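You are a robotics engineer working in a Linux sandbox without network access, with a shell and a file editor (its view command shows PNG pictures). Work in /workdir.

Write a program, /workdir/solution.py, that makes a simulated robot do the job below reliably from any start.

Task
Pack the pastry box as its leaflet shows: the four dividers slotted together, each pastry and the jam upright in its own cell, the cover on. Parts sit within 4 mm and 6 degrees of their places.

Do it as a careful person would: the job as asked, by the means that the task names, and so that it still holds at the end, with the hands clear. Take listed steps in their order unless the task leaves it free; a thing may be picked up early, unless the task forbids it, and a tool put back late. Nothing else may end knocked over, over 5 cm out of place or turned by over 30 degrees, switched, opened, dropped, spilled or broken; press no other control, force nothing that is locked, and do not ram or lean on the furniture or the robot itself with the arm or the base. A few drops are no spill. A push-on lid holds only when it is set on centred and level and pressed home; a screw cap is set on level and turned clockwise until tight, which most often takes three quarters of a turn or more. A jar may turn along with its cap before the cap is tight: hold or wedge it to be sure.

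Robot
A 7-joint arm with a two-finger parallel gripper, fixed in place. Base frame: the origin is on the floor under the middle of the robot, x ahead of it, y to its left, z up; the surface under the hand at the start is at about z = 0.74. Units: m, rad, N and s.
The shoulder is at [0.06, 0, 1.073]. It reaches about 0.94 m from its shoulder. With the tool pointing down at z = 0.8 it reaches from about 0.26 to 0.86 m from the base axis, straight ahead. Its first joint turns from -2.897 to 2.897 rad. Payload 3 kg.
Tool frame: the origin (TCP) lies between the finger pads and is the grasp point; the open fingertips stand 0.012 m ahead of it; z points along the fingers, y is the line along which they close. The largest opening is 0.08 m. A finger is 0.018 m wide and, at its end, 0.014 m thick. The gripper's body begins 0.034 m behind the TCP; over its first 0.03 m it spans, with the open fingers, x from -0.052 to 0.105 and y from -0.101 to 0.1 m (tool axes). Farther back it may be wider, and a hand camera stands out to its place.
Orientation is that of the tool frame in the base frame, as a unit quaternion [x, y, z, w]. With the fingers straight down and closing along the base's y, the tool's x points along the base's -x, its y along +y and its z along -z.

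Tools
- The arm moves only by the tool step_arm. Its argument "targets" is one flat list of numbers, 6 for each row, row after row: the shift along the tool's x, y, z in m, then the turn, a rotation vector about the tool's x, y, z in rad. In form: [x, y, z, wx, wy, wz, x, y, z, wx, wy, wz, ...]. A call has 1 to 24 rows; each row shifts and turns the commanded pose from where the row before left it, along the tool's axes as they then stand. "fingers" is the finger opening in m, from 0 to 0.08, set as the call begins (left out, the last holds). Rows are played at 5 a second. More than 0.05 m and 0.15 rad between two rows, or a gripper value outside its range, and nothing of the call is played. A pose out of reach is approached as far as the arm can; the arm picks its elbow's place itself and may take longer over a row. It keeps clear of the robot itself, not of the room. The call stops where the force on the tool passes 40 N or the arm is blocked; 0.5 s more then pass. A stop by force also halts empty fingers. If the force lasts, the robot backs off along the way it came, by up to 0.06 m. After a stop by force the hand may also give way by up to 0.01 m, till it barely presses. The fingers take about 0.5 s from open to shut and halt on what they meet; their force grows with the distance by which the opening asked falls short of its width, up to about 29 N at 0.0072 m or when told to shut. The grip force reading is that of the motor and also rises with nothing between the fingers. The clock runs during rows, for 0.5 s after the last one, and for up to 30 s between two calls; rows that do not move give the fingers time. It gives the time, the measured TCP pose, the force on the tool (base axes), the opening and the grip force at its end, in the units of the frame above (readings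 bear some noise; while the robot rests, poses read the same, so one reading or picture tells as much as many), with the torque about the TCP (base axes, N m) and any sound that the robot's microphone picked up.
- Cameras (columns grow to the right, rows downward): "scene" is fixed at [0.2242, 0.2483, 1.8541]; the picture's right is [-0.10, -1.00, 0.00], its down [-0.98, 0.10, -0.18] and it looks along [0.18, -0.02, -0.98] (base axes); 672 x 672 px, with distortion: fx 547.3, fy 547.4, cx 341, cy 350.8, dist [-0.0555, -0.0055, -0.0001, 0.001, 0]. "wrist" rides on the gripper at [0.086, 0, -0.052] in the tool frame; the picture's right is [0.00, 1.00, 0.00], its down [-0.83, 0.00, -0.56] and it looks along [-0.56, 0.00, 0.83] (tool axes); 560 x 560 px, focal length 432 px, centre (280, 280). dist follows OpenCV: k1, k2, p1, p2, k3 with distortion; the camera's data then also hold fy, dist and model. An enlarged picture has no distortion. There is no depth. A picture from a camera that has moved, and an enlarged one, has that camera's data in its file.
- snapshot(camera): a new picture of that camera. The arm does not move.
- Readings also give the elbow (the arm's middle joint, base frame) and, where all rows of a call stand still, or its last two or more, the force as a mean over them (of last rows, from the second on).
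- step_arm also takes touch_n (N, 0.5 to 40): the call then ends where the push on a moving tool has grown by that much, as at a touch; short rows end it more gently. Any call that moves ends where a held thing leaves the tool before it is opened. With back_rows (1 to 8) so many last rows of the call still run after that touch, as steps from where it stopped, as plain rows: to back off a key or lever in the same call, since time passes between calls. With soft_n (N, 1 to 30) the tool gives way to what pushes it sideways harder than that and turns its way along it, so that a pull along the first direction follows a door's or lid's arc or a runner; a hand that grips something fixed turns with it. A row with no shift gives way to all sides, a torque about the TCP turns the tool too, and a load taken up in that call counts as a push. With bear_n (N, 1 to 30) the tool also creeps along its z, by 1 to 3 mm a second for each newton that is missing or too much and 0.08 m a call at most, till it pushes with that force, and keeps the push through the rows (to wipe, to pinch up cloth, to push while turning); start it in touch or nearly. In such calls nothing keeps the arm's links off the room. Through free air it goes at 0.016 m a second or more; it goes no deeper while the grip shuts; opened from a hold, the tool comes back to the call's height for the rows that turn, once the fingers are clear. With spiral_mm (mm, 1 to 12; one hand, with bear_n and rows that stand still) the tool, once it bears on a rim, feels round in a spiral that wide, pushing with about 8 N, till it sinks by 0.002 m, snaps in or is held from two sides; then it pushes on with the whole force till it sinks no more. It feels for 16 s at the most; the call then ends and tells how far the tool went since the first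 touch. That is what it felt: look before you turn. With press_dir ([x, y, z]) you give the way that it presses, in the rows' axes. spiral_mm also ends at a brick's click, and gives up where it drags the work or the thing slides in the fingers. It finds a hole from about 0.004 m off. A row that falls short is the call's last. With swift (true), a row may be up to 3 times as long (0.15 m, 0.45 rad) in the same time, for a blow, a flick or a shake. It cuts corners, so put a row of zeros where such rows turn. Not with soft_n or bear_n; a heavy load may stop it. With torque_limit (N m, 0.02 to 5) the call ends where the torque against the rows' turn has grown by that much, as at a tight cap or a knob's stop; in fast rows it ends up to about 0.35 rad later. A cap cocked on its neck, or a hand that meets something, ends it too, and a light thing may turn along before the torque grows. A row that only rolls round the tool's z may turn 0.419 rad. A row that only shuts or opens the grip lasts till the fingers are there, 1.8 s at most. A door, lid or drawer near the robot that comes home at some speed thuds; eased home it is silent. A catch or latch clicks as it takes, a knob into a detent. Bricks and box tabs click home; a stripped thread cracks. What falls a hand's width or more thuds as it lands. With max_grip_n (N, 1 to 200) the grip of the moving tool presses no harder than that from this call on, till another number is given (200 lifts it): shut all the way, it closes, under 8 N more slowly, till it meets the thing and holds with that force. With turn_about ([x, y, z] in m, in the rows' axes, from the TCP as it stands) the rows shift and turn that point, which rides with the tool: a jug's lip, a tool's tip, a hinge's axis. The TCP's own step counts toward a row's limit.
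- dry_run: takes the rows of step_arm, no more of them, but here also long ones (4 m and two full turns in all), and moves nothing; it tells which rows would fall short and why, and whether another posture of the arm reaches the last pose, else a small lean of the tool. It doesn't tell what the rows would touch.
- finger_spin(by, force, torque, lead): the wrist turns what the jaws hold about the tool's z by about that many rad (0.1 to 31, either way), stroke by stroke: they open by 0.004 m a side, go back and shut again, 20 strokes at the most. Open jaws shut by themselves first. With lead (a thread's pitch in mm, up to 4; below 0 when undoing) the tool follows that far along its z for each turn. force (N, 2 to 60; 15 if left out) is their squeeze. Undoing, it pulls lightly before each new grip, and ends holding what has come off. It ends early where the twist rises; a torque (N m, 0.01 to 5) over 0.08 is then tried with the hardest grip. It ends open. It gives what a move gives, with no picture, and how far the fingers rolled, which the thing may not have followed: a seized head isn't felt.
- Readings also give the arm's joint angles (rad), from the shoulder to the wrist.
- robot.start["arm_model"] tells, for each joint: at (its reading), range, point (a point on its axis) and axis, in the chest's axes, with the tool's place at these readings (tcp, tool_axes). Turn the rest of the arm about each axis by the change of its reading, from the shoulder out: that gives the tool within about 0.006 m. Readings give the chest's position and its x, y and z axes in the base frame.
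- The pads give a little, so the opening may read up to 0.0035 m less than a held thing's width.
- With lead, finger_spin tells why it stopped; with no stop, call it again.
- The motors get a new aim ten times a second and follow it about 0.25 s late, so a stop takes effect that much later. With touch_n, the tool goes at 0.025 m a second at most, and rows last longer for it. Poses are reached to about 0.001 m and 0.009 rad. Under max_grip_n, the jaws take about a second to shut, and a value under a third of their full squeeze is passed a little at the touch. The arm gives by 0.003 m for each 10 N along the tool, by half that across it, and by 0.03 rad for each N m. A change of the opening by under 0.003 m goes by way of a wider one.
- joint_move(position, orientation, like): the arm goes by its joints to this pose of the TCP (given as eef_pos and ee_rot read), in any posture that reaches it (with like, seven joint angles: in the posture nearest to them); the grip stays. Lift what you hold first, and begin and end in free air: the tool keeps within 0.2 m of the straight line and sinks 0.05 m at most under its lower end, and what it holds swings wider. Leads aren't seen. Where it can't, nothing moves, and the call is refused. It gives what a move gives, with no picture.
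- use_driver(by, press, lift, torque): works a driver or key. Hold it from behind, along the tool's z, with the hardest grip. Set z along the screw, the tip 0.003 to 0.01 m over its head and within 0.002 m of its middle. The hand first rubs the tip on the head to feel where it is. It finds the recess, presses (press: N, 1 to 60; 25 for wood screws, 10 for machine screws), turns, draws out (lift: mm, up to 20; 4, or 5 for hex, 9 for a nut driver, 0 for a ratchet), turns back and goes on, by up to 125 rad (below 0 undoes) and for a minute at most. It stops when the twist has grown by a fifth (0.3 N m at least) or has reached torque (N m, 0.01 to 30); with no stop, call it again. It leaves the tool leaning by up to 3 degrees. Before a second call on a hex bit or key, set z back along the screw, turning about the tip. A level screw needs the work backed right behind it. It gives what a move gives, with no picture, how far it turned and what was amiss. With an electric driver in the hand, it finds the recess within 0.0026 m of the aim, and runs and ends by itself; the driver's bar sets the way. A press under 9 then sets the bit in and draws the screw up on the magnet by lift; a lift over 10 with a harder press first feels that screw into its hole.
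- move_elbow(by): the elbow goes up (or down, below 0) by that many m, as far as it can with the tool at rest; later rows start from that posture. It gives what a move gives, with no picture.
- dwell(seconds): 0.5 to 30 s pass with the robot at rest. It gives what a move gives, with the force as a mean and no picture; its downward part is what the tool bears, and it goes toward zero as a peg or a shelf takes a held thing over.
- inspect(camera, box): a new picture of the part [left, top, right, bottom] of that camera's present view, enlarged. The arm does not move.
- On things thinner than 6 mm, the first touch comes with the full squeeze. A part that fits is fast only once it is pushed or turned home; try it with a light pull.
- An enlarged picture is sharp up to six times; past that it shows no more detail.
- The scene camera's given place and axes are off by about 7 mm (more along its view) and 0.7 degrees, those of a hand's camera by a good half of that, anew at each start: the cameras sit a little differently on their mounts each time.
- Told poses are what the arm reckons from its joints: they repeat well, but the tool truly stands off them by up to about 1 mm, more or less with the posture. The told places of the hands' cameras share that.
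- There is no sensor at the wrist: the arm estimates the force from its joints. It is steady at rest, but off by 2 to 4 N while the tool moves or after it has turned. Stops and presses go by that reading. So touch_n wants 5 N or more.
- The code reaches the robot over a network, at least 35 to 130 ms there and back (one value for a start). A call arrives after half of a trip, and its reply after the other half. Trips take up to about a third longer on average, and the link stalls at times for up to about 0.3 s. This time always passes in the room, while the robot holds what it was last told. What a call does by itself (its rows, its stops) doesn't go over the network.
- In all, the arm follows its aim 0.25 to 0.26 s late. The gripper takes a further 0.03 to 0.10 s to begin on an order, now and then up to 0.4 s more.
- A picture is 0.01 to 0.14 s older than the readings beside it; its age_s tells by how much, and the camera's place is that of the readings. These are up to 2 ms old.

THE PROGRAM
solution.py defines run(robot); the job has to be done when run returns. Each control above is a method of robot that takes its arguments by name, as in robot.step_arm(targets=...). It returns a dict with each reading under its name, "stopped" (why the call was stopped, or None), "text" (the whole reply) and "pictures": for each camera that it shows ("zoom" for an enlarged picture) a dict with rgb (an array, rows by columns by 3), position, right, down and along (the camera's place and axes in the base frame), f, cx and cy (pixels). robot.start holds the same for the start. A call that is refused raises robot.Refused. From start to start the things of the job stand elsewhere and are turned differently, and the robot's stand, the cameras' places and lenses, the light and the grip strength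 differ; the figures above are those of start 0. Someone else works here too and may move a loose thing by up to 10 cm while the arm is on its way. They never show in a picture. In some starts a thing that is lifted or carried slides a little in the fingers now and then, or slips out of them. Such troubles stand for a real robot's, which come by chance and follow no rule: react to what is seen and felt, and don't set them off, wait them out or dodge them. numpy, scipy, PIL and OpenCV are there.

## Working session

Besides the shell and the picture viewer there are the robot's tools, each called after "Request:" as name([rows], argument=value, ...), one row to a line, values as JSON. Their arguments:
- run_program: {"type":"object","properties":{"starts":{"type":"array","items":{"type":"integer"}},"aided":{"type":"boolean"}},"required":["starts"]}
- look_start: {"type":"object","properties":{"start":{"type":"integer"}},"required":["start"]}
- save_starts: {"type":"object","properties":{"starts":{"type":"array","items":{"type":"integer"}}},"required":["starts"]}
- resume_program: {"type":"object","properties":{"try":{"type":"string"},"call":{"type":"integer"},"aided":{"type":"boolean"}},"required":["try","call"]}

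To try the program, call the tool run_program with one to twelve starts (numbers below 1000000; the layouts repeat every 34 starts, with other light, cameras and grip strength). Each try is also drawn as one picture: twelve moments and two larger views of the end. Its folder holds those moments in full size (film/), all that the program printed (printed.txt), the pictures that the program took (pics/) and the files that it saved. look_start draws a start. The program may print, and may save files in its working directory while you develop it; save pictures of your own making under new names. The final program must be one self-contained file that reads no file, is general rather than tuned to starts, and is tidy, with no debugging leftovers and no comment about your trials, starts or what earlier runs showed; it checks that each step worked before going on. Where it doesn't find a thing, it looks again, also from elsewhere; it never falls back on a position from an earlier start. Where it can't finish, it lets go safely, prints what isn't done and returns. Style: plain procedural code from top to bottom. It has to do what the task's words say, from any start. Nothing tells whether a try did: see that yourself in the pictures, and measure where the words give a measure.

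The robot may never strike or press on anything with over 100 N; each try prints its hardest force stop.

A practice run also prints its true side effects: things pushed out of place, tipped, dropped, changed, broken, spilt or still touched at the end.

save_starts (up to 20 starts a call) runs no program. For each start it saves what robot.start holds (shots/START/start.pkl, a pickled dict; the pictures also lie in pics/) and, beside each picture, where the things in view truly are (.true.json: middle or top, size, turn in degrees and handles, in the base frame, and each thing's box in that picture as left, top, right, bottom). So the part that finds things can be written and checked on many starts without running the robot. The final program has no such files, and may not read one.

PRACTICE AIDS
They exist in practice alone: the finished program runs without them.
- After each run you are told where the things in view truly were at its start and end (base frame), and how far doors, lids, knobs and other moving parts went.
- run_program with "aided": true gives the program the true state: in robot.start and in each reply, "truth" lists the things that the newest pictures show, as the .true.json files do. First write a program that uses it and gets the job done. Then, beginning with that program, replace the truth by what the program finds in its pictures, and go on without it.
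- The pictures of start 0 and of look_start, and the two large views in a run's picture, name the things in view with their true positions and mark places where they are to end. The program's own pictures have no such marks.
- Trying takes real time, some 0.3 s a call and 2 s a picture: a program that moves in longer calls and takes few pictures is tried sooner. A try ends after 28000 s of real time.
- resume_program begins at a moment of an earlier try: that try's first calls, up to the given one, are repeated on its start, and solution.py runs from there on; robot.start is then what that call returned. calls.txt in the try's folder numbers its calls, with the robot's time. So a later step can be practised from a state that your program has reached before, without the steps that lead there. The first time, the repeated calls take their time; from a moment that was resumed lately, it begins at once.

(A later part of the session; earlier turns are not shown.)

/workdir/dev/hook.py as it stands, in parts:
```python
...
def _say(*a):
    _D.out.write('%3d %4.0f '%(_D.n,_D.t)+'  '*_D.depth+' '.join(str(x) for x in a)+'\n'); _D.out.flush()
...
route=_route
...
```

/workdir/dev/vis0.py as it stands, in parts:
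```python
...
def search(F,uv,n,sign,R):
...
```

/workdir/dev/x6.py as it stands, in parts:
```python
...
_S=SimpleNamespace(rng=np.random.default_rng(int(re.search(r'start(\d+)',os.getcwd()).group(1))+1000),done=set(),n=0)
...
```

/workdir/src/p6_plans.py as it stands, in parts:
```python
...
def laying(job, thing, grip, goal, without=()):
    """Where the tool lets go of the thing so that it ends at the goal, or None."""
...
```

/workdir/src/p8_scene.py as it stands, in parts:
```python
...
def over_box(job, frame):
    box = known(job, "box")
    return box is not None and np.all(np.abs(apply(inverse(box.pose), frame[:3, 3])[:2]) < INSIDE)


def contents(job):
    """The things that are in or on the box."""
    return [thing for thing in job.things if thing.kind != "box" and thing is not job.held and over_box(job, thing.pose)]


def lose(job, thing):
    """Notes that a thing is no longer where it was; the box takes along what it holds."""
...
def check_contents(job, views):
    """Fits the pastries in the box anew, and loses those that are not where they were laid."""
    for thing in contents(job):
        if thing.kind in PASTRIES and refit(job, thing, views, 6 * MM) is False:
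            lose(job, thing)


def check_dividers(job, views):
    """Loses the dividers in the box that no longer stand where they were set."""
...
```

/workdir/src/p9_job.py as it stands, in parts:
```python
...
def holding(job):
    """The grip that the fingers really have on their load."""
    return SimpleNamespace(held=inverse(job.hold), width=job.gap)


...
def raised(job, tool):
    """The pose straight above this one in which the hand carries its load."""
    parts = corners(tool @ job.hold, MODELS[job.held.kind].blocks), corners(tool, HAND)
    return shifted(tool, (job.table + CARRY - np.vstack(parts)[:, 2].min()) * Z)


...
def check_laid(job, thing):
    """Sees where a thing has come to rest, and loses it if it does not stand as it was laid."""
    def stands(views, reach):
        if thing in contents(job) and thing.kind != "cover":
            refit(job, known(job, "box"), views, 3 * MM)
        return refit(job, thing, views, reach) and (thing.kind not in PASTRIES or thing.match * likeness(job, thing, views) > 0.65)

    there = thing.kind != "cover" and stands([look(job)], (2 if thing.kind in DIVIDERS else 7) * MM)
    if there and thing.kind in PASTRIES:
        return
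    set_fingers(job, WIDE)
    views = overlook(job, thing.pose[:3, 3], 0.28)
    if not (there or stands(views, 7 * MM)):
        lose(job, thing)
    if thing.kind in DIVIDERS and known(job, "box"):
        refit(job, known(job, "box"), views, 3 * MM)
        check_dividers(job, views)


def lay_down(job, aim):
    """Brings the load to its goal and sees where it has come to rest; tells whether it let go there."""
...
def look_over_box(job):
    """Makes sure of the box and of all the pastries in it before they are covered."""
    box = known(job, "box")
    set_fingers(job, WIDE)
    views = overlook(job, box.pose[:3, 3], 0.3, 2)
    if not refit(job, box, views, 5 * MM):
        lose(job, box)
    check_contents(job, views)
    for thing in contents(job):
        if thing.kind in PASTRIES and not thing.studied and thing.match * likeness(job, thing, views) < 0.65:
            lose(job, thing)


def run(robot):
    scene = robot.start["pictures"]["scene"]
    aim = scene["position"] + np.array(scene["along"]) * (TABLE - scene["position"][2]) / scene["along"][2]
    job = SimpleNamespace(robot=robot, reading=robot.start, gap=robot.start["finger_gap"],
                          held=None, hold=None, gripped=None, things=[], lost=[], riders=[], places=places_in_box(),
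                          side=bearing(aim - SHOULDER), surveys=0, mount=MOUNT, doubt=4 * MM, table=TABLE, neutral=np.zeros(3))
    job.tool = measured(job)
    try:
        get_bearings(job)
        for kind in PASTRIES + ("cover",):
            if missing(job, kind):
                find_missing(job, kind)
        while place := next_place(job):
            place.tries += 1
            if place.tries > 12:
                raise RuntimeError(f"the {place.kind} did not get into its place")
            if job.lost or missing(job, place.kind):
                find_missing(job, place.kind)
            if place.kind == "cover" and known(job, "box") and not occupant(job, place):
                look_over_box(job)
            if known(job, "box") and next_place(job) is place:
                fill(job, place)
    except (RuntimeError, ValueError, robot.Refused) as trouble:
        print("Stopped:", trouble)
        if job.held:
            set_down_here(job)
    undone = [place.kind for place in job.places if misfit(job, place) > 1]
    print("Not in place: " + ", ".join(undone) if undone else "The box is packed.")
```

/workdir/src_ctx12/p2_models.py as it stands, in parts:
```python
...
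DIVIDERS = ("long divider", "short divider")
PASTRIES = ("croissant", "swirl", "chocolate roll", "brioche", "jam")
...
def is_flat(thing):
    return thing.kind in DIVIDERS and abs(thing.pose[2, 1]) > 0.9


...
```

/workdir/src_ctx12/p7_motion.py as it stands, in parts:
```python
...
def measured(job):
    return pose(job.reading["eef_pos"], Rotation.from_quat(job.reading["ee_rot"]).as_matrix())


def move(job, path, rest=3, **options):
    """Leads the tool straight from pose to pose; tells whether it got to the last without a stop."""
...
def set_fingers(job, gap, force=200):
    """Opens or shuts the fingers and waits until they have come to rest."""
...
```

```bash
cd /workdir && cat src/p7_motion.py dev/hook.py dev/build.py dev/sum.py
```

```text
# ---------------------------------------------------------------- moving and looking

WIDE = 0.08
CARRY = 0.055


def measured(job):
    return pose(job.reading["eef_pos"], Rotation.from_quat(job.reading["ee_rot"]).as_matrix())


def move(job, path, rest=3, **options):
    """Leads the tool straight from pose to pose; tells whether it got to the last without a stop."""
    rows, at = [], job.tool
    for goal in path:
        far, angle = apart(at, goal)
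        for left in range(int(max(far / 0.04, angle / 0.13)) + 1, 0, -1):
            before, at = at, between(at, goal, 1 / left)
            step = inverse(before) @ at
            rows.append(np.r_[step[:3, 3], turn_of(step[:3, :3])])
    rows += [np.zeros(6)] * rest
    for first in range(0, len(rows), 24):
        job.reading = job.robot.step_arm(targets=np.ravel(rows[first:first + 24]).tolist(), **options)
        if job.reading["stopped"]:
            break
    far, angle = apart(at, measured(job))
    arrived = not job.reading["stopped"] and far < 3 * MM and angle < 0.03
    job.tool = between(at, measured(job), 0.5 if arrived else 1)
    if job.held:
        job.held.pose = measured(job) @ job.hold
        if job.reading["stopped"] and job.reading["finger_force"] < 2:
            job.reading = job.robot.step_arm(targets=[0.0] * 36)
        if job.reading["finger_gap"] < 0.45 * job.gap:
            lose(job, job.held)
            job.held = None
    return arrived


def line_up(job, tool):
    """Comes to rest at a pose close by, more exactly than a single move does."""
    for _ in range(4):
        move(job, [tool])
        if spread(measured(job), tool) < 0.3 * MM:
            break


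def set_fingers(job, gap, force=200):
    """Opens or shuts the fingers and waits until they have come to rest."""
    job.gap = min(gap, WIDE)
    move(job, [], 3, fingers=float(job.gap), max_grip_n=force)
    for _ in range(4):
        before = job.reading["finger_gap"]
        if abs(before - job.gap) < MM or job.held:
            break
        move(job, [], 1)
        if abs(job.reading["finger_gap"] - before) < 0.4 * MM:
            break
    job.gap = job.reading["finger_gap"]


def room_on_way(job, tool):
    """How far the hand and its load stay from the known things and from any low unknown one."""
    room, lowest = room_for_hand(job, tool, job.gap, [job.held]), corners(tool, finger_blocks(job.gap))[:, 2].min()
    if job.held:
        load = tool @ job.hold, MODELS[job.held.kind].blocks
        room, lowest = min(room, room_of(job, *load, [job.held])), min(lowest, corners(*load)[:, 2].min())
    return min(room, lowest - job.table - 0.04) if strain(tool) < 1.4 else -1


def route(job, goal):
    """The way to a pose: round about the shoulder, and higher or farther in where that is needed."""
    start, end = posture(job.tool), posture(goal)
    enough = min(0.02, room_on_way(job, job.tool), room_on_way(job, goal)) - 3 * MM
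    best, most = None, -np.inf
    for rise, radius in ((0, 1), (0, 0.6), (0, 0.5), (0.02, 1), (0.04, 0.7), (0.04, 0.55), (0.04, 0.45),
                         (0.09, 0.6), (0.15, 0.45), (0.3, 0.45)):
        stances = [start, start.copy(), end.copy(), end]
        for via in stances[1:3]:
            via[4:] *= 1 if via[1] < radius else 0.5
            via[1:3] = min(via[1], radius), max(start[2], end[2]) + rise
        path = []
        for a, b in zip(stances, stances[1:]):
            count = int(np.linalg.norm((b - a) * (a[1], 1, 1, 0.3, 0.3, 0.3, 0.3)) / 0.033 + 0.97)
            path += [tool_at(a + (b - a) * (i + 1) / count) for i in range(count)]
        path = path[:-1] + [goal]
        room = min(room_on_way(job, tool) for tool in path)
        if room > most:
            best, most = path, room
        if room >= enough:
            break
    return best


def mend_posture(job):
    """Brings the elbow back above the arm where it has wandered to the side."""
    if abs(job.reading["joint angles"][2]) > 0.45:
        side, _, _, spin = posture(job.tool)[:4]
        try:
            if room_on_way(job, job.tool) > 0.07:
                job.robot.joint_move(position=job.reading["eef_pos"], orientation=job.reading["ee_rot"],
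                                     like=[float(side), 0, 0, 2.2, 0, 0.8, float(-spin)])
            else:
                job.robot.move_elbow(by=0.3)
        except job.robot.Refused:
            pass
        move(job, [])


def travel(job, goal):
    """Goes to a pose through free air; tells whether it got there, with its load if it had one."""
    load = job.held
    for wander in (0.9, np.inf):
        arrived = move(job, route(job, goal))
        if job.held is not load:
            return False
        if (not arrived and apart(job.tool, goal)[0] > 3 * MM) or abs(job.reading["joint angles"][2]) > wander:
            side, radius, height, spin = posture(job.tool)[:4]
            move(job, route(job, tool_at(np.r_[side, np.clip(radius, 0.45, 0.6), max(height, job.table + 0.2), spin, 0, 0, 0])))
        mend_posture(job)
        if apart(job.tool, goal)[0] < 3 * MM and apart(job.tool, goal)[1] < 0.05:
            return job.held is load
    return False


def look(job):
    picture = job.robot.snapshot(camera="wrist")["pictures"]["wrist"]
    return new_view(picture, job.reading["eef_pos"], job.reading["finger_gap"])


def viewpoint(target, spin, pitch, distance):
    """The tool pose from which the camera has this point in the middle of its picture."""
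    axes = downward(bearing(target - SHOULDER) + spin) @ turn(pitch * Y)
    return pose(target - axes @ (distance * MOUNT[:3, 2] + MOUNT[:3, 3]), axes)


def can_look(job, tool, target):
    camera = (tool @ MOUNT)[:3, 3]
    return (strain(tool) < 0.8 and room_on_way(job, tool) > 0.025
            and not any(behind(thing.pose, MODELS[thing.kind].blocks, target[None], camera)[0]
                        for thing in job.things if thing.kind == "leaflet"))


def overlook(job, place, distance=0.3, count=1, spin=None):
    """Views of a place on the counter from above, each from another side."""
    target, views = np.r_[place[:2], job.table + 0.02], []
    for _ in range(count):
        wish = posture(job.tool)[3] if spin is None or views else spin
        options = []
        for turned, pitch, extra in itertools.product(np.arange(-1.6, 3.3, 0.4), (0.6, 0.35, 0.1), (0, 0.08)):
            tool = viewpoint(target, turned, pitch, distance + extra)
            again = max([0] + [np.pi - apart(tool, view.tool)[1] for view in views])
            options.append((0.4 * abs(turned - wish) + 2 * abs(pitch - 0.4) + 10 * extra + 1.2 * again, tool))
        tool = next((tool for _, tool in sorted(options, key=lambda option: option[0])
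                     if can_look(job, tool, target)), None)
        if tool is not None and travel(job, tool):
            views.append(look(job))
    return views


def look_closely(job, place):
    """Slanting views of a place from close by, all the way round."""
    target, views = np.r_[place[:2], job.table + 0.02], []
    for spin in sorted((-1.5, 0, 1.5, 3), reverse=bool(posture(job.tool)[3] > 0.8)):
        tools = [viewpoint(target, spin + turned, pitch, distance)
                 for pitch, distance in ((-0.15, 0.18), (0, 0.2), (0.15, 0.22), (0.35, 0.24)) for turned in (0, 0.4, -0.4)]
        tool = next((tool for tool in tools if can_look(job, tool, target)), None)
        if tool is not None and travel(job, tool):
            views.append(look(job))
    return views


# ======== debug hook (development only) ========
import pickle, time, traceback, os
_NAMES={'pastry box':'box','box cover':'cover','pastry pan':'pan','leaflet':'leaflet','long divider':'long divider','short divider':'short divider','mini chocolate roll':'chocolate roll','mini cinnamon swirl':'swirl','mini croissant':'croissant','mini brioche':'brioche','mini jam pot':'jam'}
_D=SimpleNamespace(log=[],out=None,truth=[],job=None,t=0,n=0,depth=0,t0=time.time(),prev=[],fresh=None,cap=1100)
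def _say(*a):
    _D.out.write('%3d %4.0f '%(_D.n,_D.t)+'  '*_D.depth+' '.join(str(x) for x in a)+'\n'); _D.out.flush()
def _r(v,k=1): return '['+' '.join('%.*f'%(k,x) for x in np.ravel(v))+']'
def _centre(t):
    h={'box':12.3,'cover':39,'pan':12.5,'chocolate roll':15.5,'swirl':15,'croissant':16,'brioche':19.5,'jam':21}.get(t.kind,0)
    return apply(t.pose,h*MM*Z) if t.kind!='leaflet' else t.pose[:3,3]+unit(t.pose[:3,1]*(1,1,0))*.0965
def _err(t):
    T=[u for u in _D.truth or [] if _NAMES.get(u['name'])==t.kind]
    if not T: return ''
    c=_centre(t); u=min(T,key=lambda u:np.linalg.norm(c-u['centre'])); per=MODELS[t.kind].period
    if t.kind in('box','cover'): per=2*np.pi
    e=(c-u['centre'])*1000
    if t.kind=='leaflet': e[2]=0
    return 'err'+_r(e,0)+(' %.0fdeg'%np.degrees(wrap(bearing(t.pose[:3,0])-np.radians(u['yaw']),per)) if per else '')+(' tilt%d'%u['tilt'] if u['tilt']%180 else '')
def _th(t): return '%s@%s m%.2f s%.2f %s'%(t.kind[:5],_r(t.pose[:3,3]*1000,0),t.match,t.seen,_err(t))
class _Proxy:
    def __init__(s,robot):
        s._r=robot; s.start=robot.start; s.Refused=robot.Refused; _D.log.append(('start',{},s._slim(robot.start)))
    def _slim(s,r):
        r=dict(r); r['pictures']={k:dict(p,rgb=cv2.imencode('.png',p['rgb'])[1]) for k,p in r.get('pictures',{}).items()}; return r
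    def __getattr__(s,name):
        def call(**k):
            if _D.n>_D.cap: raise KeyError('call cap')
            r=getattr(s._r,name)(**k); _D.n+=1; _D.t=r.get('t',_D.t); _D.log.append((name,k,s._slim(r)))
            if r.get('stopped'): _say('STOP',r['stopped'][:70],_r(r.get('eef_pos',[]),4),_r(r.get('wrist_force',[])),r.get('finger_gap'))
            if 'out of reach' in r.get('text','') and name!='move_elbow': _say('OUT',[l[:150] for l in r['text'].split('\n') if 'out of reach' in l],r['joint angles'])
            snd=[l for l in r.get('text','').split('\n') if 'sound' in l or 'heard' in l or 'thud' in l]
            if snd: _say('SOUND',snd)
            if r.get('truth'):
                _D.truth=r['truth']
                for u in r['truth']:
                    if u['name'] not in _NAMES: continue
                    same=[p for p in _D.prev if p['name']==u['name']]
                    p=min(same,key=lambda p:np.linalg.norm(np.array(p['centre'])-u['centre']),default=None)
                    d=np.linalg.norm(np.array(p['centre'])-u['centre']) if p else 9
                    if d>.0025:
                        if len(same)>=COUNTS[_NAMES[u['name']]]+(u['name']=='leaflet'):
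                            h=_D.job.held if _D.job else None
                            if not(h and h.kind==_NAMES[u['name']]) and (d>.0045 and _D.fresh!=_NAMES[u['name']] or u['name']=='pastry box'): _say('TRUE',u['name'],'now',u['centre'],u['yaw'],u['tilt'],'nearest old %.0f mm'%(d*1000))
                        _D.prev.append(u)
            return r
        return call
def _wrap(name,before=None,after=None,nest=True):
    f=globals()[name]
    def g(*a,**k):
        if a and hasattr(a[0],'things'): _D.job=a[0]
        if before: _say(name,before(*a,**k))
        t=time.time(); _D.depth+=nest
        try: r=f(*a,**k)
        finally: _D.depth-=nest
        if after: _say('=',name,after(r,*a,**k),'(%.0fs)'%(time.time()-t) if time.time()-t>4 else '')
        return r
    globals()[name]=g
def _plan(p):
    g=p.grip.pose; tip=apply(g,7*MM*Z); st=posture(p.thing.pose@g)
    return '%s u%.0f tip%.0f across%.0f lean%.0f spin%.1f r%.2f cost%.1f gap%.0f %s%s'%(_th(p.thing),tip[0]/MM,tip[2]/MM-5,np.degrees(bearing(g[:3,1]))%180,np.degrees(np.linalg.norm(st[4:])),st[3],st[1],p.cost,p.take.gap/MM,'' if is_upright(p.thing) else 'TUMBLED%.0f '%np.degrees(np.arccos(p.thing.pose[2,2])),'' if p.spot is None else 'PARK'+_r(p.spot[:2,3],3)+' t%.0f'%np.degrees(np.arccos(min(1,p.spot[2,2]))))
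def _admit(job,guesses,least,f=admit):
    old=list(job.things); f(job,guesses,least)
    for t in job.things:
        if not any(t is o for o in old): _say('found',_th(t),'' if is_upright(t) or t.kind=='leaflet' else 'TUMBLED%.0f'%np.degrees(np.arccos(t.pose[2,2])))
admit=_admit
def _refit(job,thing,views,reach=4*MM,f=refit):
    b=thing.pose; r=f(job,thing,views,reach)
    import inspect as _i
    who=_i.stack()[1].function
    if who!='refresh' or r is False or apart(b,thing.pose)[0]>2*MM: _say('refit',who,r,_th(thing),'moved %.1f %.1f'%(apart(b,thing.pose)[0]/MM,np.degrees(apart(b,thing.pose)[1])))
    return r
refit=_refit
def _check_hold(job,view,f=check_hold):
    r=f(job,view)
    if job.held.kind in PASTRIES: _say('hold',_th(job.held),'gap %.1f'%(job.reading['finger_gap']/MM),'CHANGED %.1f'%(r/MM) if r else '')
    return r
check_hold=_check_hold
def _route(job,goal,f=route):
    p=f(job,goal); room=min(room_on_way(job,t) for t in p)
    if room<0.004: _say('TIGHT route %.1f'%(room/MM))
    return p
route=_route
_wrap('calibrate',None,lambda r,job,box,views:'%d of %d table %.4f mount %s %s'%(r,len(views),job.table,_r((job.mount[:3,3]-MOUNT[:3,3])/MM),_th(box)))
_wrap('get_bearings',None,lambda r,job:'missing %s'%[k for k in COUNTS if missing(job,k)])
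_wrap('fill',lambda job,p:'%d %s ---------- real %.0fs'%([q is p for q in job.places].index(True),p.kind,time.time()-_D.t0))
_wrap('find_missing',lambda job,k:'%s lost %s'%(k,[t.kind for t in job.lost]),lambda r,job,k:[k for k in COUNTS if missing(job,k)])
_wrap('nudge',lambda job,g:'')
_wrap('grasp',lambda job,p,v:_plan(p),lambda r,job,p,v:'%s gap %.1f'%(r,job.reading['finger_gap']/MM))
for _n in ('lower','ease_in'): _wrap(_n,None,lambda r,job,lay:'%s drop %.1f off %s F %s'%(r,lay.drop/MM,_r((measured(job)[:3,3]-lay.tool[:3,3])/MM),_r(job.reading['wrist_force'])),False)
def _mis(job,t):
    for p in job.places:
        if occupant(job,p) is t:
            l=inverse(goal_of(job,p))@t.pose
            return 'misfit %.2f off %s %.1f'%(misfit(job,p),_r(l[:3,3]/MM),np.degrees(wrap(bearing(l[:3,0]),MODELS[t.kind].period or 1e-9)))
    return 'aside'
def way_out(job,f=way_out):
    r=f(job)
    if np.hypot(*r[:2])>MM: _say('WAYOUT',_r(r/MM))
    return r
_wrap('stand_up',None,lambda r,job,s:'%s gap %.1f %s'%(bool(job.held),job.reading['finger_gap']/MM,_th(job.held) if job.held else ''))
def line_up(job,tool,f=line_up):
    a=measured(job)[:2,3]-tool[:2,3]; n=_D.n; f(job,tool); _say('line_up',_D.n-n,_r(a/MM),_r((measured(job)[:2,3]-tool[:2,3])/MM))
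def check_dividers(job,views,f=check_dividers):
    T=[t for t in contents(job) if t.kind in DIVIDERS]; f(job,views); _say('dividers',' '.join('%.2f/%.2f'%(t.match,t.seen) for t in T))
_wrap('set_down_here',lambda job:'')
_wrap('look_over_box',None,lambda r,job:' '.join('%.2f'%misfit(job,p) for p in job.places[:-1]))
_wrap('check_laid',None,lambda r,job,t:'%s %s'%(_th(t),_mis(job,t)))
_f=let_go
def let_go(job,gap):
    _D.fresh=job.held.kind; return _f(job,gap)
_f2=fill
def fill(job,i):
    _D.fresh=None; return _f2(job,i)
_wrap('lose',lambda job,t:_th(t))
_wrap('put_away',lambda job:'held')
_wrap('side_step',None,lambda r,*a:bool(r))
def _verdict(T):
    B=[u for u in T if u['name']=='pastry box']
    if not B: B=[u for u in _D.prev if u['name']=='pastry box'][-1:]
    b=pose(np.r_[B[0]['centre'][:2],.74],turn(np.radians(B[0]['yaw'])*Z)); out=[]
    for p in places_in_box():
        g=b@p.pose; C=[u for u in (_D.last if p.kind!='cover' else T) if _NAMES.get(u['name'])==p.kind]
        g=(_D.lastbox if p.kind!='cover' else b)@p.pose
        if not C: out.append('%s?'%p.kind[:3]); continue
        u=min(C,key=lambda u:np.linalg.norm(u['centre'][:2]-g[:2,3])); per=MODELS[p.kind].period
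        d=np.linalg.norm(u['centre'][:2]-g[:2,3])/MM; a=abs(np.degrees(wrap(np.radians(u['yaw'])-bearing(g[:3,0]),per))) if per else 0; tl=min(u['tilt'],180-u['tilt']) if p.kind in DIVIDERS else u['tilt']
        if d>2.6 or a>3.5 or tl>3: out.append('%s %.1fmm %.0fdeg t%d'%(p.kind[:3],d,a,tl))
    return out
def look_over_box(job,f=look_over_box):
    f(job); _D.last=_D.truth; B=[u for u in _D.truth if u['name']=='pastry box']
    if B: _D.lastbox=pose(np.r_[B[0]['centre'][:2],.74],turn(np.radians(B[0]['yaw'])*Z))
_run=run
def run(robot):
    _D.out=open('debug.txt','w')
    try: _run(_Proxy(robot))
    except Exception: _say(traceback.format_exc()); print(traceback.format_exc()[-600:])
    finally:
        try: _say('TRUTH',_verdict(_D.truth))
        except Exception as e: _say('TRUTH ?',e)
        _say('END real %.0fs'%(time.time()-_D.t0))
        if type(robot).__name__!='Fake': pickle.dump(_D.log,open('calls.pkl','wb'))
import glob,sys
s='\n\n'.join(open(f).read().rstrip('\n')+'\n' for f in sorted(glob.glob('/workdir/src/p*.py')))
if 'debug' in sys.argv: s+=open('/workdir/dev/hook.py').read()
if 'exp' in sys.argv: s+=open('/workdir/dev/xlib.py').read()
for a in sys.argv[1:]:
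    if a.endswith('.py'): s+='\n'+open(a).read()
open('/workdir/solution.py','w').write(s); compile(s,'solution.py','exec'); print(len(s.split('\n')),'lines')
import sys,glob,re,pickle,numpy as np
exec(open('/workdir/dev/lab.py').read())
W=int(os.environ.get('W',125)); N=int(os.environ.get('N',14))
def final(d):
    try: L=pickle.load(open(d+'/calls.pkl','rb'))
    except Exception: return ''
    return ''
for d in sorted(sum([glob.glob('/workdir/runs/%s*'%a) for a in sys.argv[1:]],[])):
    if not os.path.exists(d+'/debug.txt'): continue
    T=open(d+'/debug.txt').read().split('\n'); out=[]; fills=0
    for l in T:
        s=re.sub(r'\s+',' ',l).strip(); b=s.split(' ',2)[-1]
        if b.startswith('fill'): fills+=1; continue
        e=re.search(r'err\[(\S+) (\S+) (\S+)\]',b); big=e and max(abs(float(x)) for x in e.groups())>3
        m=re.search(r'misfit (\S+)',b)
        if (b.startswith(('TRUE','OUT','SOUND','TIGHT','lose','put_away','Trace','File','= side_step False','= stand_up','set_down','TRUTH','WAYOUT')) or 'Error' in l or (b.startswith('STOP') and 'changed by as much' not in b) or 'CHANGED' in b or 'PARK' in b or 'TUMBLED' in b or 'SLID' in b
            or b.startswith(('= pick_up False','= grasp False','SABOTAGE','nudge','= lower False','= ease_in False')) or (b.startswith('found') and big and not b.startswith(('found leaf','found pan'))) or (m and .7<float(m.group(1))<5) or (b.startswith('= check_laid') and big)
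            or (b.startswith('= get_bearings') and "['long divider', 'short divider']" not in b) or (b.startswith('= find_missing') and not b.startswith('= find_missing []'))):
            line=s.split(' ')[0]+' '+b[:W]
            if not out or out[-1].split(' ',1)[1]!=line.split(' ',1)[1]: out.append(line)
    print('==',os.path.basename(d),'fills',fills,T[-2][-16:],open(d+'/printed.txt').read().strip()[:60].replace('\n',' '))
    for l in out[:N]: print('  ',l)
    if len(out)>N: print('   ... %d more'%(len(out)-N))
```

```bash
cd /workdir && cp -r src src_ctx13 && cat dev/ed.py && python - <<'E'
import sys; sys.path.insert(0,'dev')
s=open('src/p9_job.py').read()
s=s.replace('''    """Makes sure of the box and of all the pastries in it before they are covered."""''','''    """Makes sure of the box and of all that is in it before it is covered."""''')
s=s.replace('''    check_contents(job, views)
    for thing in contents(job):
        if thing.kind in PASTRIES and not thing.studied''','''    check_dividers(job, views)
    check_contents(job, views)
    for thing in contents(job):
        if thing.kind in PASTRIES and not thing.studied''')
s=s.replace('''            if place.tries > 12:''','''            if place.tries > 12 or sum(other.tries for other in job.places) > 48:''')
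open('src/p9_job.py','w').write(s)
E
cat dev/t7.py; cat dev/x7.py; cat dev/x6.py
```

```text
def sub(path,*pairs):
    p='/workdir/'+path; s=open(p).read()
    for a,b in zip(pairs[::2],pairs[1::2]):
        assert s.count(a)==1,(path,s.count(a),a[:80])
        s=s.replace(a,b)
    open(p,'w').write(s)
def between(path,a,b,new):
    p='/workdir/'+path; s=open(p).read(); i=s.index(a); j=s.index(b,i+1) if b else len(s)
    open(p,'w').write(s[:i]+new+s[j:])
exec(open('dev/lab.py').read())
LAY=pickle.load(open('dev/layouts.pkl','rb'))
def desc(p):
    g=p.grip; st=posture(p.thing.pose@g.pose); tip=apply(g.pose,7*MM*Z)
    return '%s%s r%.2f c%.1f u%d tip%d ac%d lean%d gap%d'%('' if p.spot is None else 'PARK ',p.thing.kind[:5],np.hypot(p.thing.pose[0,3]-.06,p.thing.pose[1,3]),p.cost,round(tip[0]/MM),round(tip[2]/MM-5),round(np.degrees(bearing(g.pose[:3,1])))%180,np.degrees(np.linalg.norm(st[4:])),p.take.gap/MM)
for i in map(int,sys.argv[1:]):
    T=true_things(LAY[i%34]); rng=np.random.default_rng(i)
    job=SimpleNamespace(things=T,table=.74,held=None,places=places_in_box(),tool=np.eye(4)); box=known(job,'box'); job.side=bearing(box.pose[:3,3]-SHOULDER); out=[]; t0=time.time()
    if i>=34:
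        for t in T:
            if t.kind in PASTRIES and rng.random()<.6:
                for _ in range(20):
                    P=pose(t.pose[:3,3]+rng.uniform(.04,.1)*level(rng.uniform(0,6.28)),turn(rng.normal(0,.1)*Z)@t.pose[:3,:3]); P[2,3]=ground(job,P[:3,3])
                    if P[2,3]<.7425 and room_of(job,shifted(P,MM*Z),MODELS[t.kind].blocks,[t])>.003 and np.hypot(P[0,3]-.06,P[1,3])<.9: t.pose=P; break
    for place in job.places:
        for k in range(5):
            if not [t for t in T if t.kind==place.kind and t not in contents(job)]: break
            p=next_move(job,place)
            if p is None:
                t=[t for t in T if t.kind==place.kind and t not in contents(job)][0]; out.append('NONE %s r%.2f %s'%(t.kind,np.hypot(t.pose[0,3]-.06,t.pose[1,3]),sorted((round(separation(t.pose,MODELS[t.kind].blocks,u.pose,MODELS[u.kind].blocks)*1000),u.kind) for u in T if u is not t)[:3])); t.pose=goal_of(job,place); break
            if (p.spot is not None or p.cost>3.6) and (i<34 or p.cost>3.6): out.append(desc(p))
            if p.spot is None or is_flat(p.thing): p.thing.pose=goal_of(job,place); break
            p.thing.pose=p.spot
        else: out.append('LOOP '+place.kind)
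    print(i,'%.0fs'%(time.time()-t0),' | '.join(out),flush=True)
import re
_N=int(re.search(r'start(\d+)',os.getcwd()).group(1))
_S=SimpleNamespace(rng=np.random.default_rng(_N+1000),k=0,items=[]); _D.cap=420
def _drop(job,aim,u):
    thing=job.held; rng=_S.rng; lay=laying(job,thing,holding(job),aim())
    path=route(job,raised(job,lay.tool)); i=int(np.clip(u*len(path),0,len(path)-1))
    move(job,path[:i],0) if i else None
    job.held=None; move(job,path[i:i+2],fingers=.02); set_fingers(job,.08); thing.pose=measured(job)@job.hold; lose(job,thing)
    _say('SABOTAGE drop',thing.kind,'u%.2f'%u); return thing
def hover_over(job,aim,f=hover_over):
    thing=job.held; _S.k+=1
    if _S.k<=(0,0,2,1)[_N%4] or is_flat(thing): return f(job,aim)
    old=[u for u in _D.truth if 'divider' in u['name']]
    thing=_drop(job,aim,_S.rng.choice([0,_S.rng.random(),_S.rng.random(),.8+.2*_S.rng.random()])); n0=_D.n
    overlook(job,thing.pose[:3,3],.34,2); n1=_D.n
    T=[u for u in _D.truth if _NAMES.get(u['name'])==thing.kind and all(np.linalg.norm(t.pose[:3,3]-u['centre'])>.004 for t in job.things if t.kind in DIVIDERS)]
    if not T: raise RuntimeError('not in view')
    u=min(T,key=lambda u:np.linalg.norm(thing.pose[:3,3]-u['centre'])); c=np.array(u['centre'])
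    look_closely(job,c+_S.rng.normal(0,.006,3)); _say('ITEM',u)
    _S.items.append(dict(kind=thing.kind,calls=(n0,n1,_D.n),truth=u,mount=job.mount,table=job.table,things=[(t.kind,t.pose) for t in job.things],last=thing.pose)); pickle.dump(_S.items,open('items.pkl','wb'))
    job.lost=[]; t=new_thing(thing.kind,pose(c,turn(np.radians(u['yaw'])*Z)@turn(np.radians(u['tilt'])*X))); t.dead=True; job.things.append(t)
    if over_box(job,t.pose) or _S.k>=4: raise RuntimeError('done')
    return None
def next_move(job,place):
    own=[t for t in job.things if t.kind in DIVIDERS and not hasattr(t,'dead') and t not in contents(job)]
    own=[t for t in own if t.kind==place.kind] or own
    p=best_plan(job,own,goal_of(job,place))
    if p is None: raise RuntimeError('no plan')
    return p
import re
_S=SimpleNamespace(rng=np.random.default_rng(int(re.search(r'start(\d+)',os.getcwd()).group(1))+1000),done=set(),n=0)
def hover_over(job,aim,f=hover_over):
    thing=job.held; rng=_S.rng
    k=sum(occupant(job,p) is not None for p in job.places)
    if not thing or thing.kind not in PASTRIES or k in _S.done: return f(job,aim)
    _S.done.add(k)
    if _S.n>=3 or rng.random()>.42: return f(job,aim)
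    _S.n+=1; box=known(job,'box'); found=None
    if rng.random()<.5:
        spots=[s for s in free_spots(job,thing) if .46<np.hypot(s[0,3]-.06,s[1,3])<.7 and cv2.pointPolygonTest(cv2.convexHull(np.float32([o.pose[:2,3] for o in job.things])),tuple(s[:2,3]),True)>.05]
        for pitch,up,spot,spin in itertools.product((75,62,50),(.05,.06,.07),spots[:3],rng.permutation([2.4,2.7,3.0,3.3,2.0])):
            tool=pose(spot[:3,3]+up*Z,downward(bearing(spot[:3,3]-SHOULDER)+spin)@turn(np.radians(pitch)*Y)@turn(rng.uniform(-.15,.15)*X))
            if strain(tool)<.5 and room_for_hand(job,tool,.06,[thing])>.004: found=tool; break
    if found is not None:
        travel(job,shifted(found,.05*Z)); move(job,[found],touch_n=8); _say('SABOTAGE tilt',thing.kind)
        if job.held: job.held=None; set_fingers(job,.07); lose(job,thing)
        move(job,[shifted(job.tool,.08*Z)])
    else:
        lay=laying(job,thing,holding(job),aim())
        if not lay: return f(job,aim)
        goal=raised(job,shifted(lay.tool,(box.pose[:3,3]-lay.end[:3,3])*(1,1,0)*rng.random()+rng.uniform(-.03,.03,3)*(1,1,0)))
        way=unit((goal-job.tool)[:3,3]*(1,1,0)); travel(job,shifted(goal,-.06*way)); _say('SABOTAGE drop',thing.kind)
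        if job.held:
            job.held=None; move(job,[shifted(goal,-.03*way)],0); move(job,[shifted(goal,.02*way)],fingers=.07); set_fingers(job,.07); thing.pose=shifted(thing.pose,.06*way); lose(job,thing)
    return None
```

```bash
cd /workdir && (timeout 500 python dev/t7.py $(seq 8 20) > /tmp/a.txt 2>&1 & timeout 500 python dev/t7.py $(seq 21 33) > /tmp/b.txt 2>&1; wait); cat /tmp/a.txt /tmp/b.txt | cut -c1-260
```

```text
8 17s PARK crois r0.66 c1.9 u0 tip14 ac90 lean18 gap53 | PARK choco r0.62 c1.6 u0 tip11 ac90 lean12 gap49 | PARK crois r0.83 c2.6 u0 tip14 ac90 lean13 gap53
9 19s PARK crois r0.64 c3.1 u0 tip16 ac90 lean21 gap48
10 17s long  r0.77 c4.2 u0 tip2 ac90 lean27 gap14 | PARK crois r0.60 c2.1 u0 tip14 ac90 lean18 gap53
11 14s short r0.87 c4.0 u42 tip-1 ac90 lean34 gap14 | PARK crois r0.48 c3.0 u0 tip5 ac150 lean0 gap66 | PARK crois r0.71 c3.4 u0 tip5 ac165 lean0 gap71
12 13s 
13 15s PARK swirl r0.87 c3.0 u0 tip22 ac45 lean34 gap57 | PARK crois r0.84 c2.8 u0 tip14 ac90 lean18 gap53
14 11s PARK choco r0.48 c3.1 u0 tip17 ac0 lean14 gap63
15 8s PARK crois r0.78 c3.4 u0 tip7 ac45 lean0 gap60
16 15s choco r0.56 c3.9 u0 tip13 ac0 lean0 gap54 | PARK crois r0.82 c1.6 u0 tip14 ac90 lean14 gap53
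17 12s short r0.85 c4.0 u0 tip-1 ac90 lean21 gap14 | PARK crois r0.88 c4.6 u0 tip14 ac70 lean34 gap55
18 14s PARK crois r0.45 c2.1 u0 tip14 ac90 lean18 gap53
19 14s PARK choco r0.83 c1.5 u0 tip11 ac90 lean23 gap54
20 8s 
21 17s 
22 20s short r0.84 c3.6 u-10 tip-1 ac90 lean18 gap14 | PARK choco r0.86 c3.7 u0 tip17 ac0 lean24 gap63
23 18s PARK long  r0.66 c2.3 u-42 tip-5 ac90 lean3 gap31 | PARK choco r0.86 c1.4 u0 tip11 ac90 lean34 gap54 | PARK crois r0.42 c2.2 u0 tip14 ac60 lean0 gap57
24 18s PARK crois r0.69 c2.3 u5 tip16 ac108 lean14 gap54 | PARK crois r0.77 c2.7 u0 tip7 ac135 lean0 gap60
25 13s 
26 11s PARK crois r0.54 c0.0 u0 tip14 ac90 lean0 gap53
27 21s PARK crois r0.85 c3.0 u0 tip12 ac126 lean24 gap52 | PARK choco r0.43 c2.2 u0 tip15 ac135 lean0 gap67 | PARK crois r0.71 c0.9 u0 tip14 ac90 lean13 gap53
28 12s 
29 9s PARK crois r0.47 c2.5 u0 tip16 ac90 lean14 gap53
30 13s 
31 7s 
32 20s PARK crois r0.62 c2.1 u0 tip14 ac70 lean0 gap55 | PARK choco r0.86 c3.1 u-1 tip12 ac124 lean24 gap63 | PARK crois r0.83 c3.3 u0 tip14 ac90 lean18 gap44
33 14s PARK swirl r0.84 c1.5 u0 tip18 ac60 lean42 gap57
```

```bash
cd /workdir && python - <<'E'
x6=open('dev/x6.py').read()
x6=x6.replace("    if not thing or thing.kind not in PASTRIES or k in _S.done: return f(job,aim)","""    if thing and thing.kind in DIVIDERS and _N>=2000 and not is_flat(thing) and _S.n<1 and k>=_N%4 and aim() is not None and over_box(job,aim()):
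        _S.n+=1; _drop(job,aim,rng.choice([rng.random(),.8+.2*rng.random(),1])); return None
    if not thing or thing.kind not in PASTRIES or k in _S.done or _N not in (35,54,10) and not 1000<=_N<2000: return f(job,aim)""")
x6=x6.replace("def hover_over(","""_N=int(re.search(r'start(\\d+)',os.getcwd()).group(1))
def _drop(job,aim,u):
    thing=job.held; rng=_S.rng; lay=laying(job,thing,holding(job),aim())
    path=route(job,raised(job,lay.tool)); i=int(np.clip(u*len(path),0,len(path)-1))
    move(job,path[:i],0) if i else None
    if not job.held: return
    job.held=None; move(job,path[i:i+2],fingers=.02); set_fingers(job,.08); thing.pose=measured(job)@job.hold; lose(job,thing)
    _say('SABOTAGE drop',thing.kind,'u%.2f'%u); return thing
def hover_over(""",1)
open('dev/x8.py','w').write(x6)
E
python dev/build.py debug dev/x8.py
```

```text
2326 lines
```

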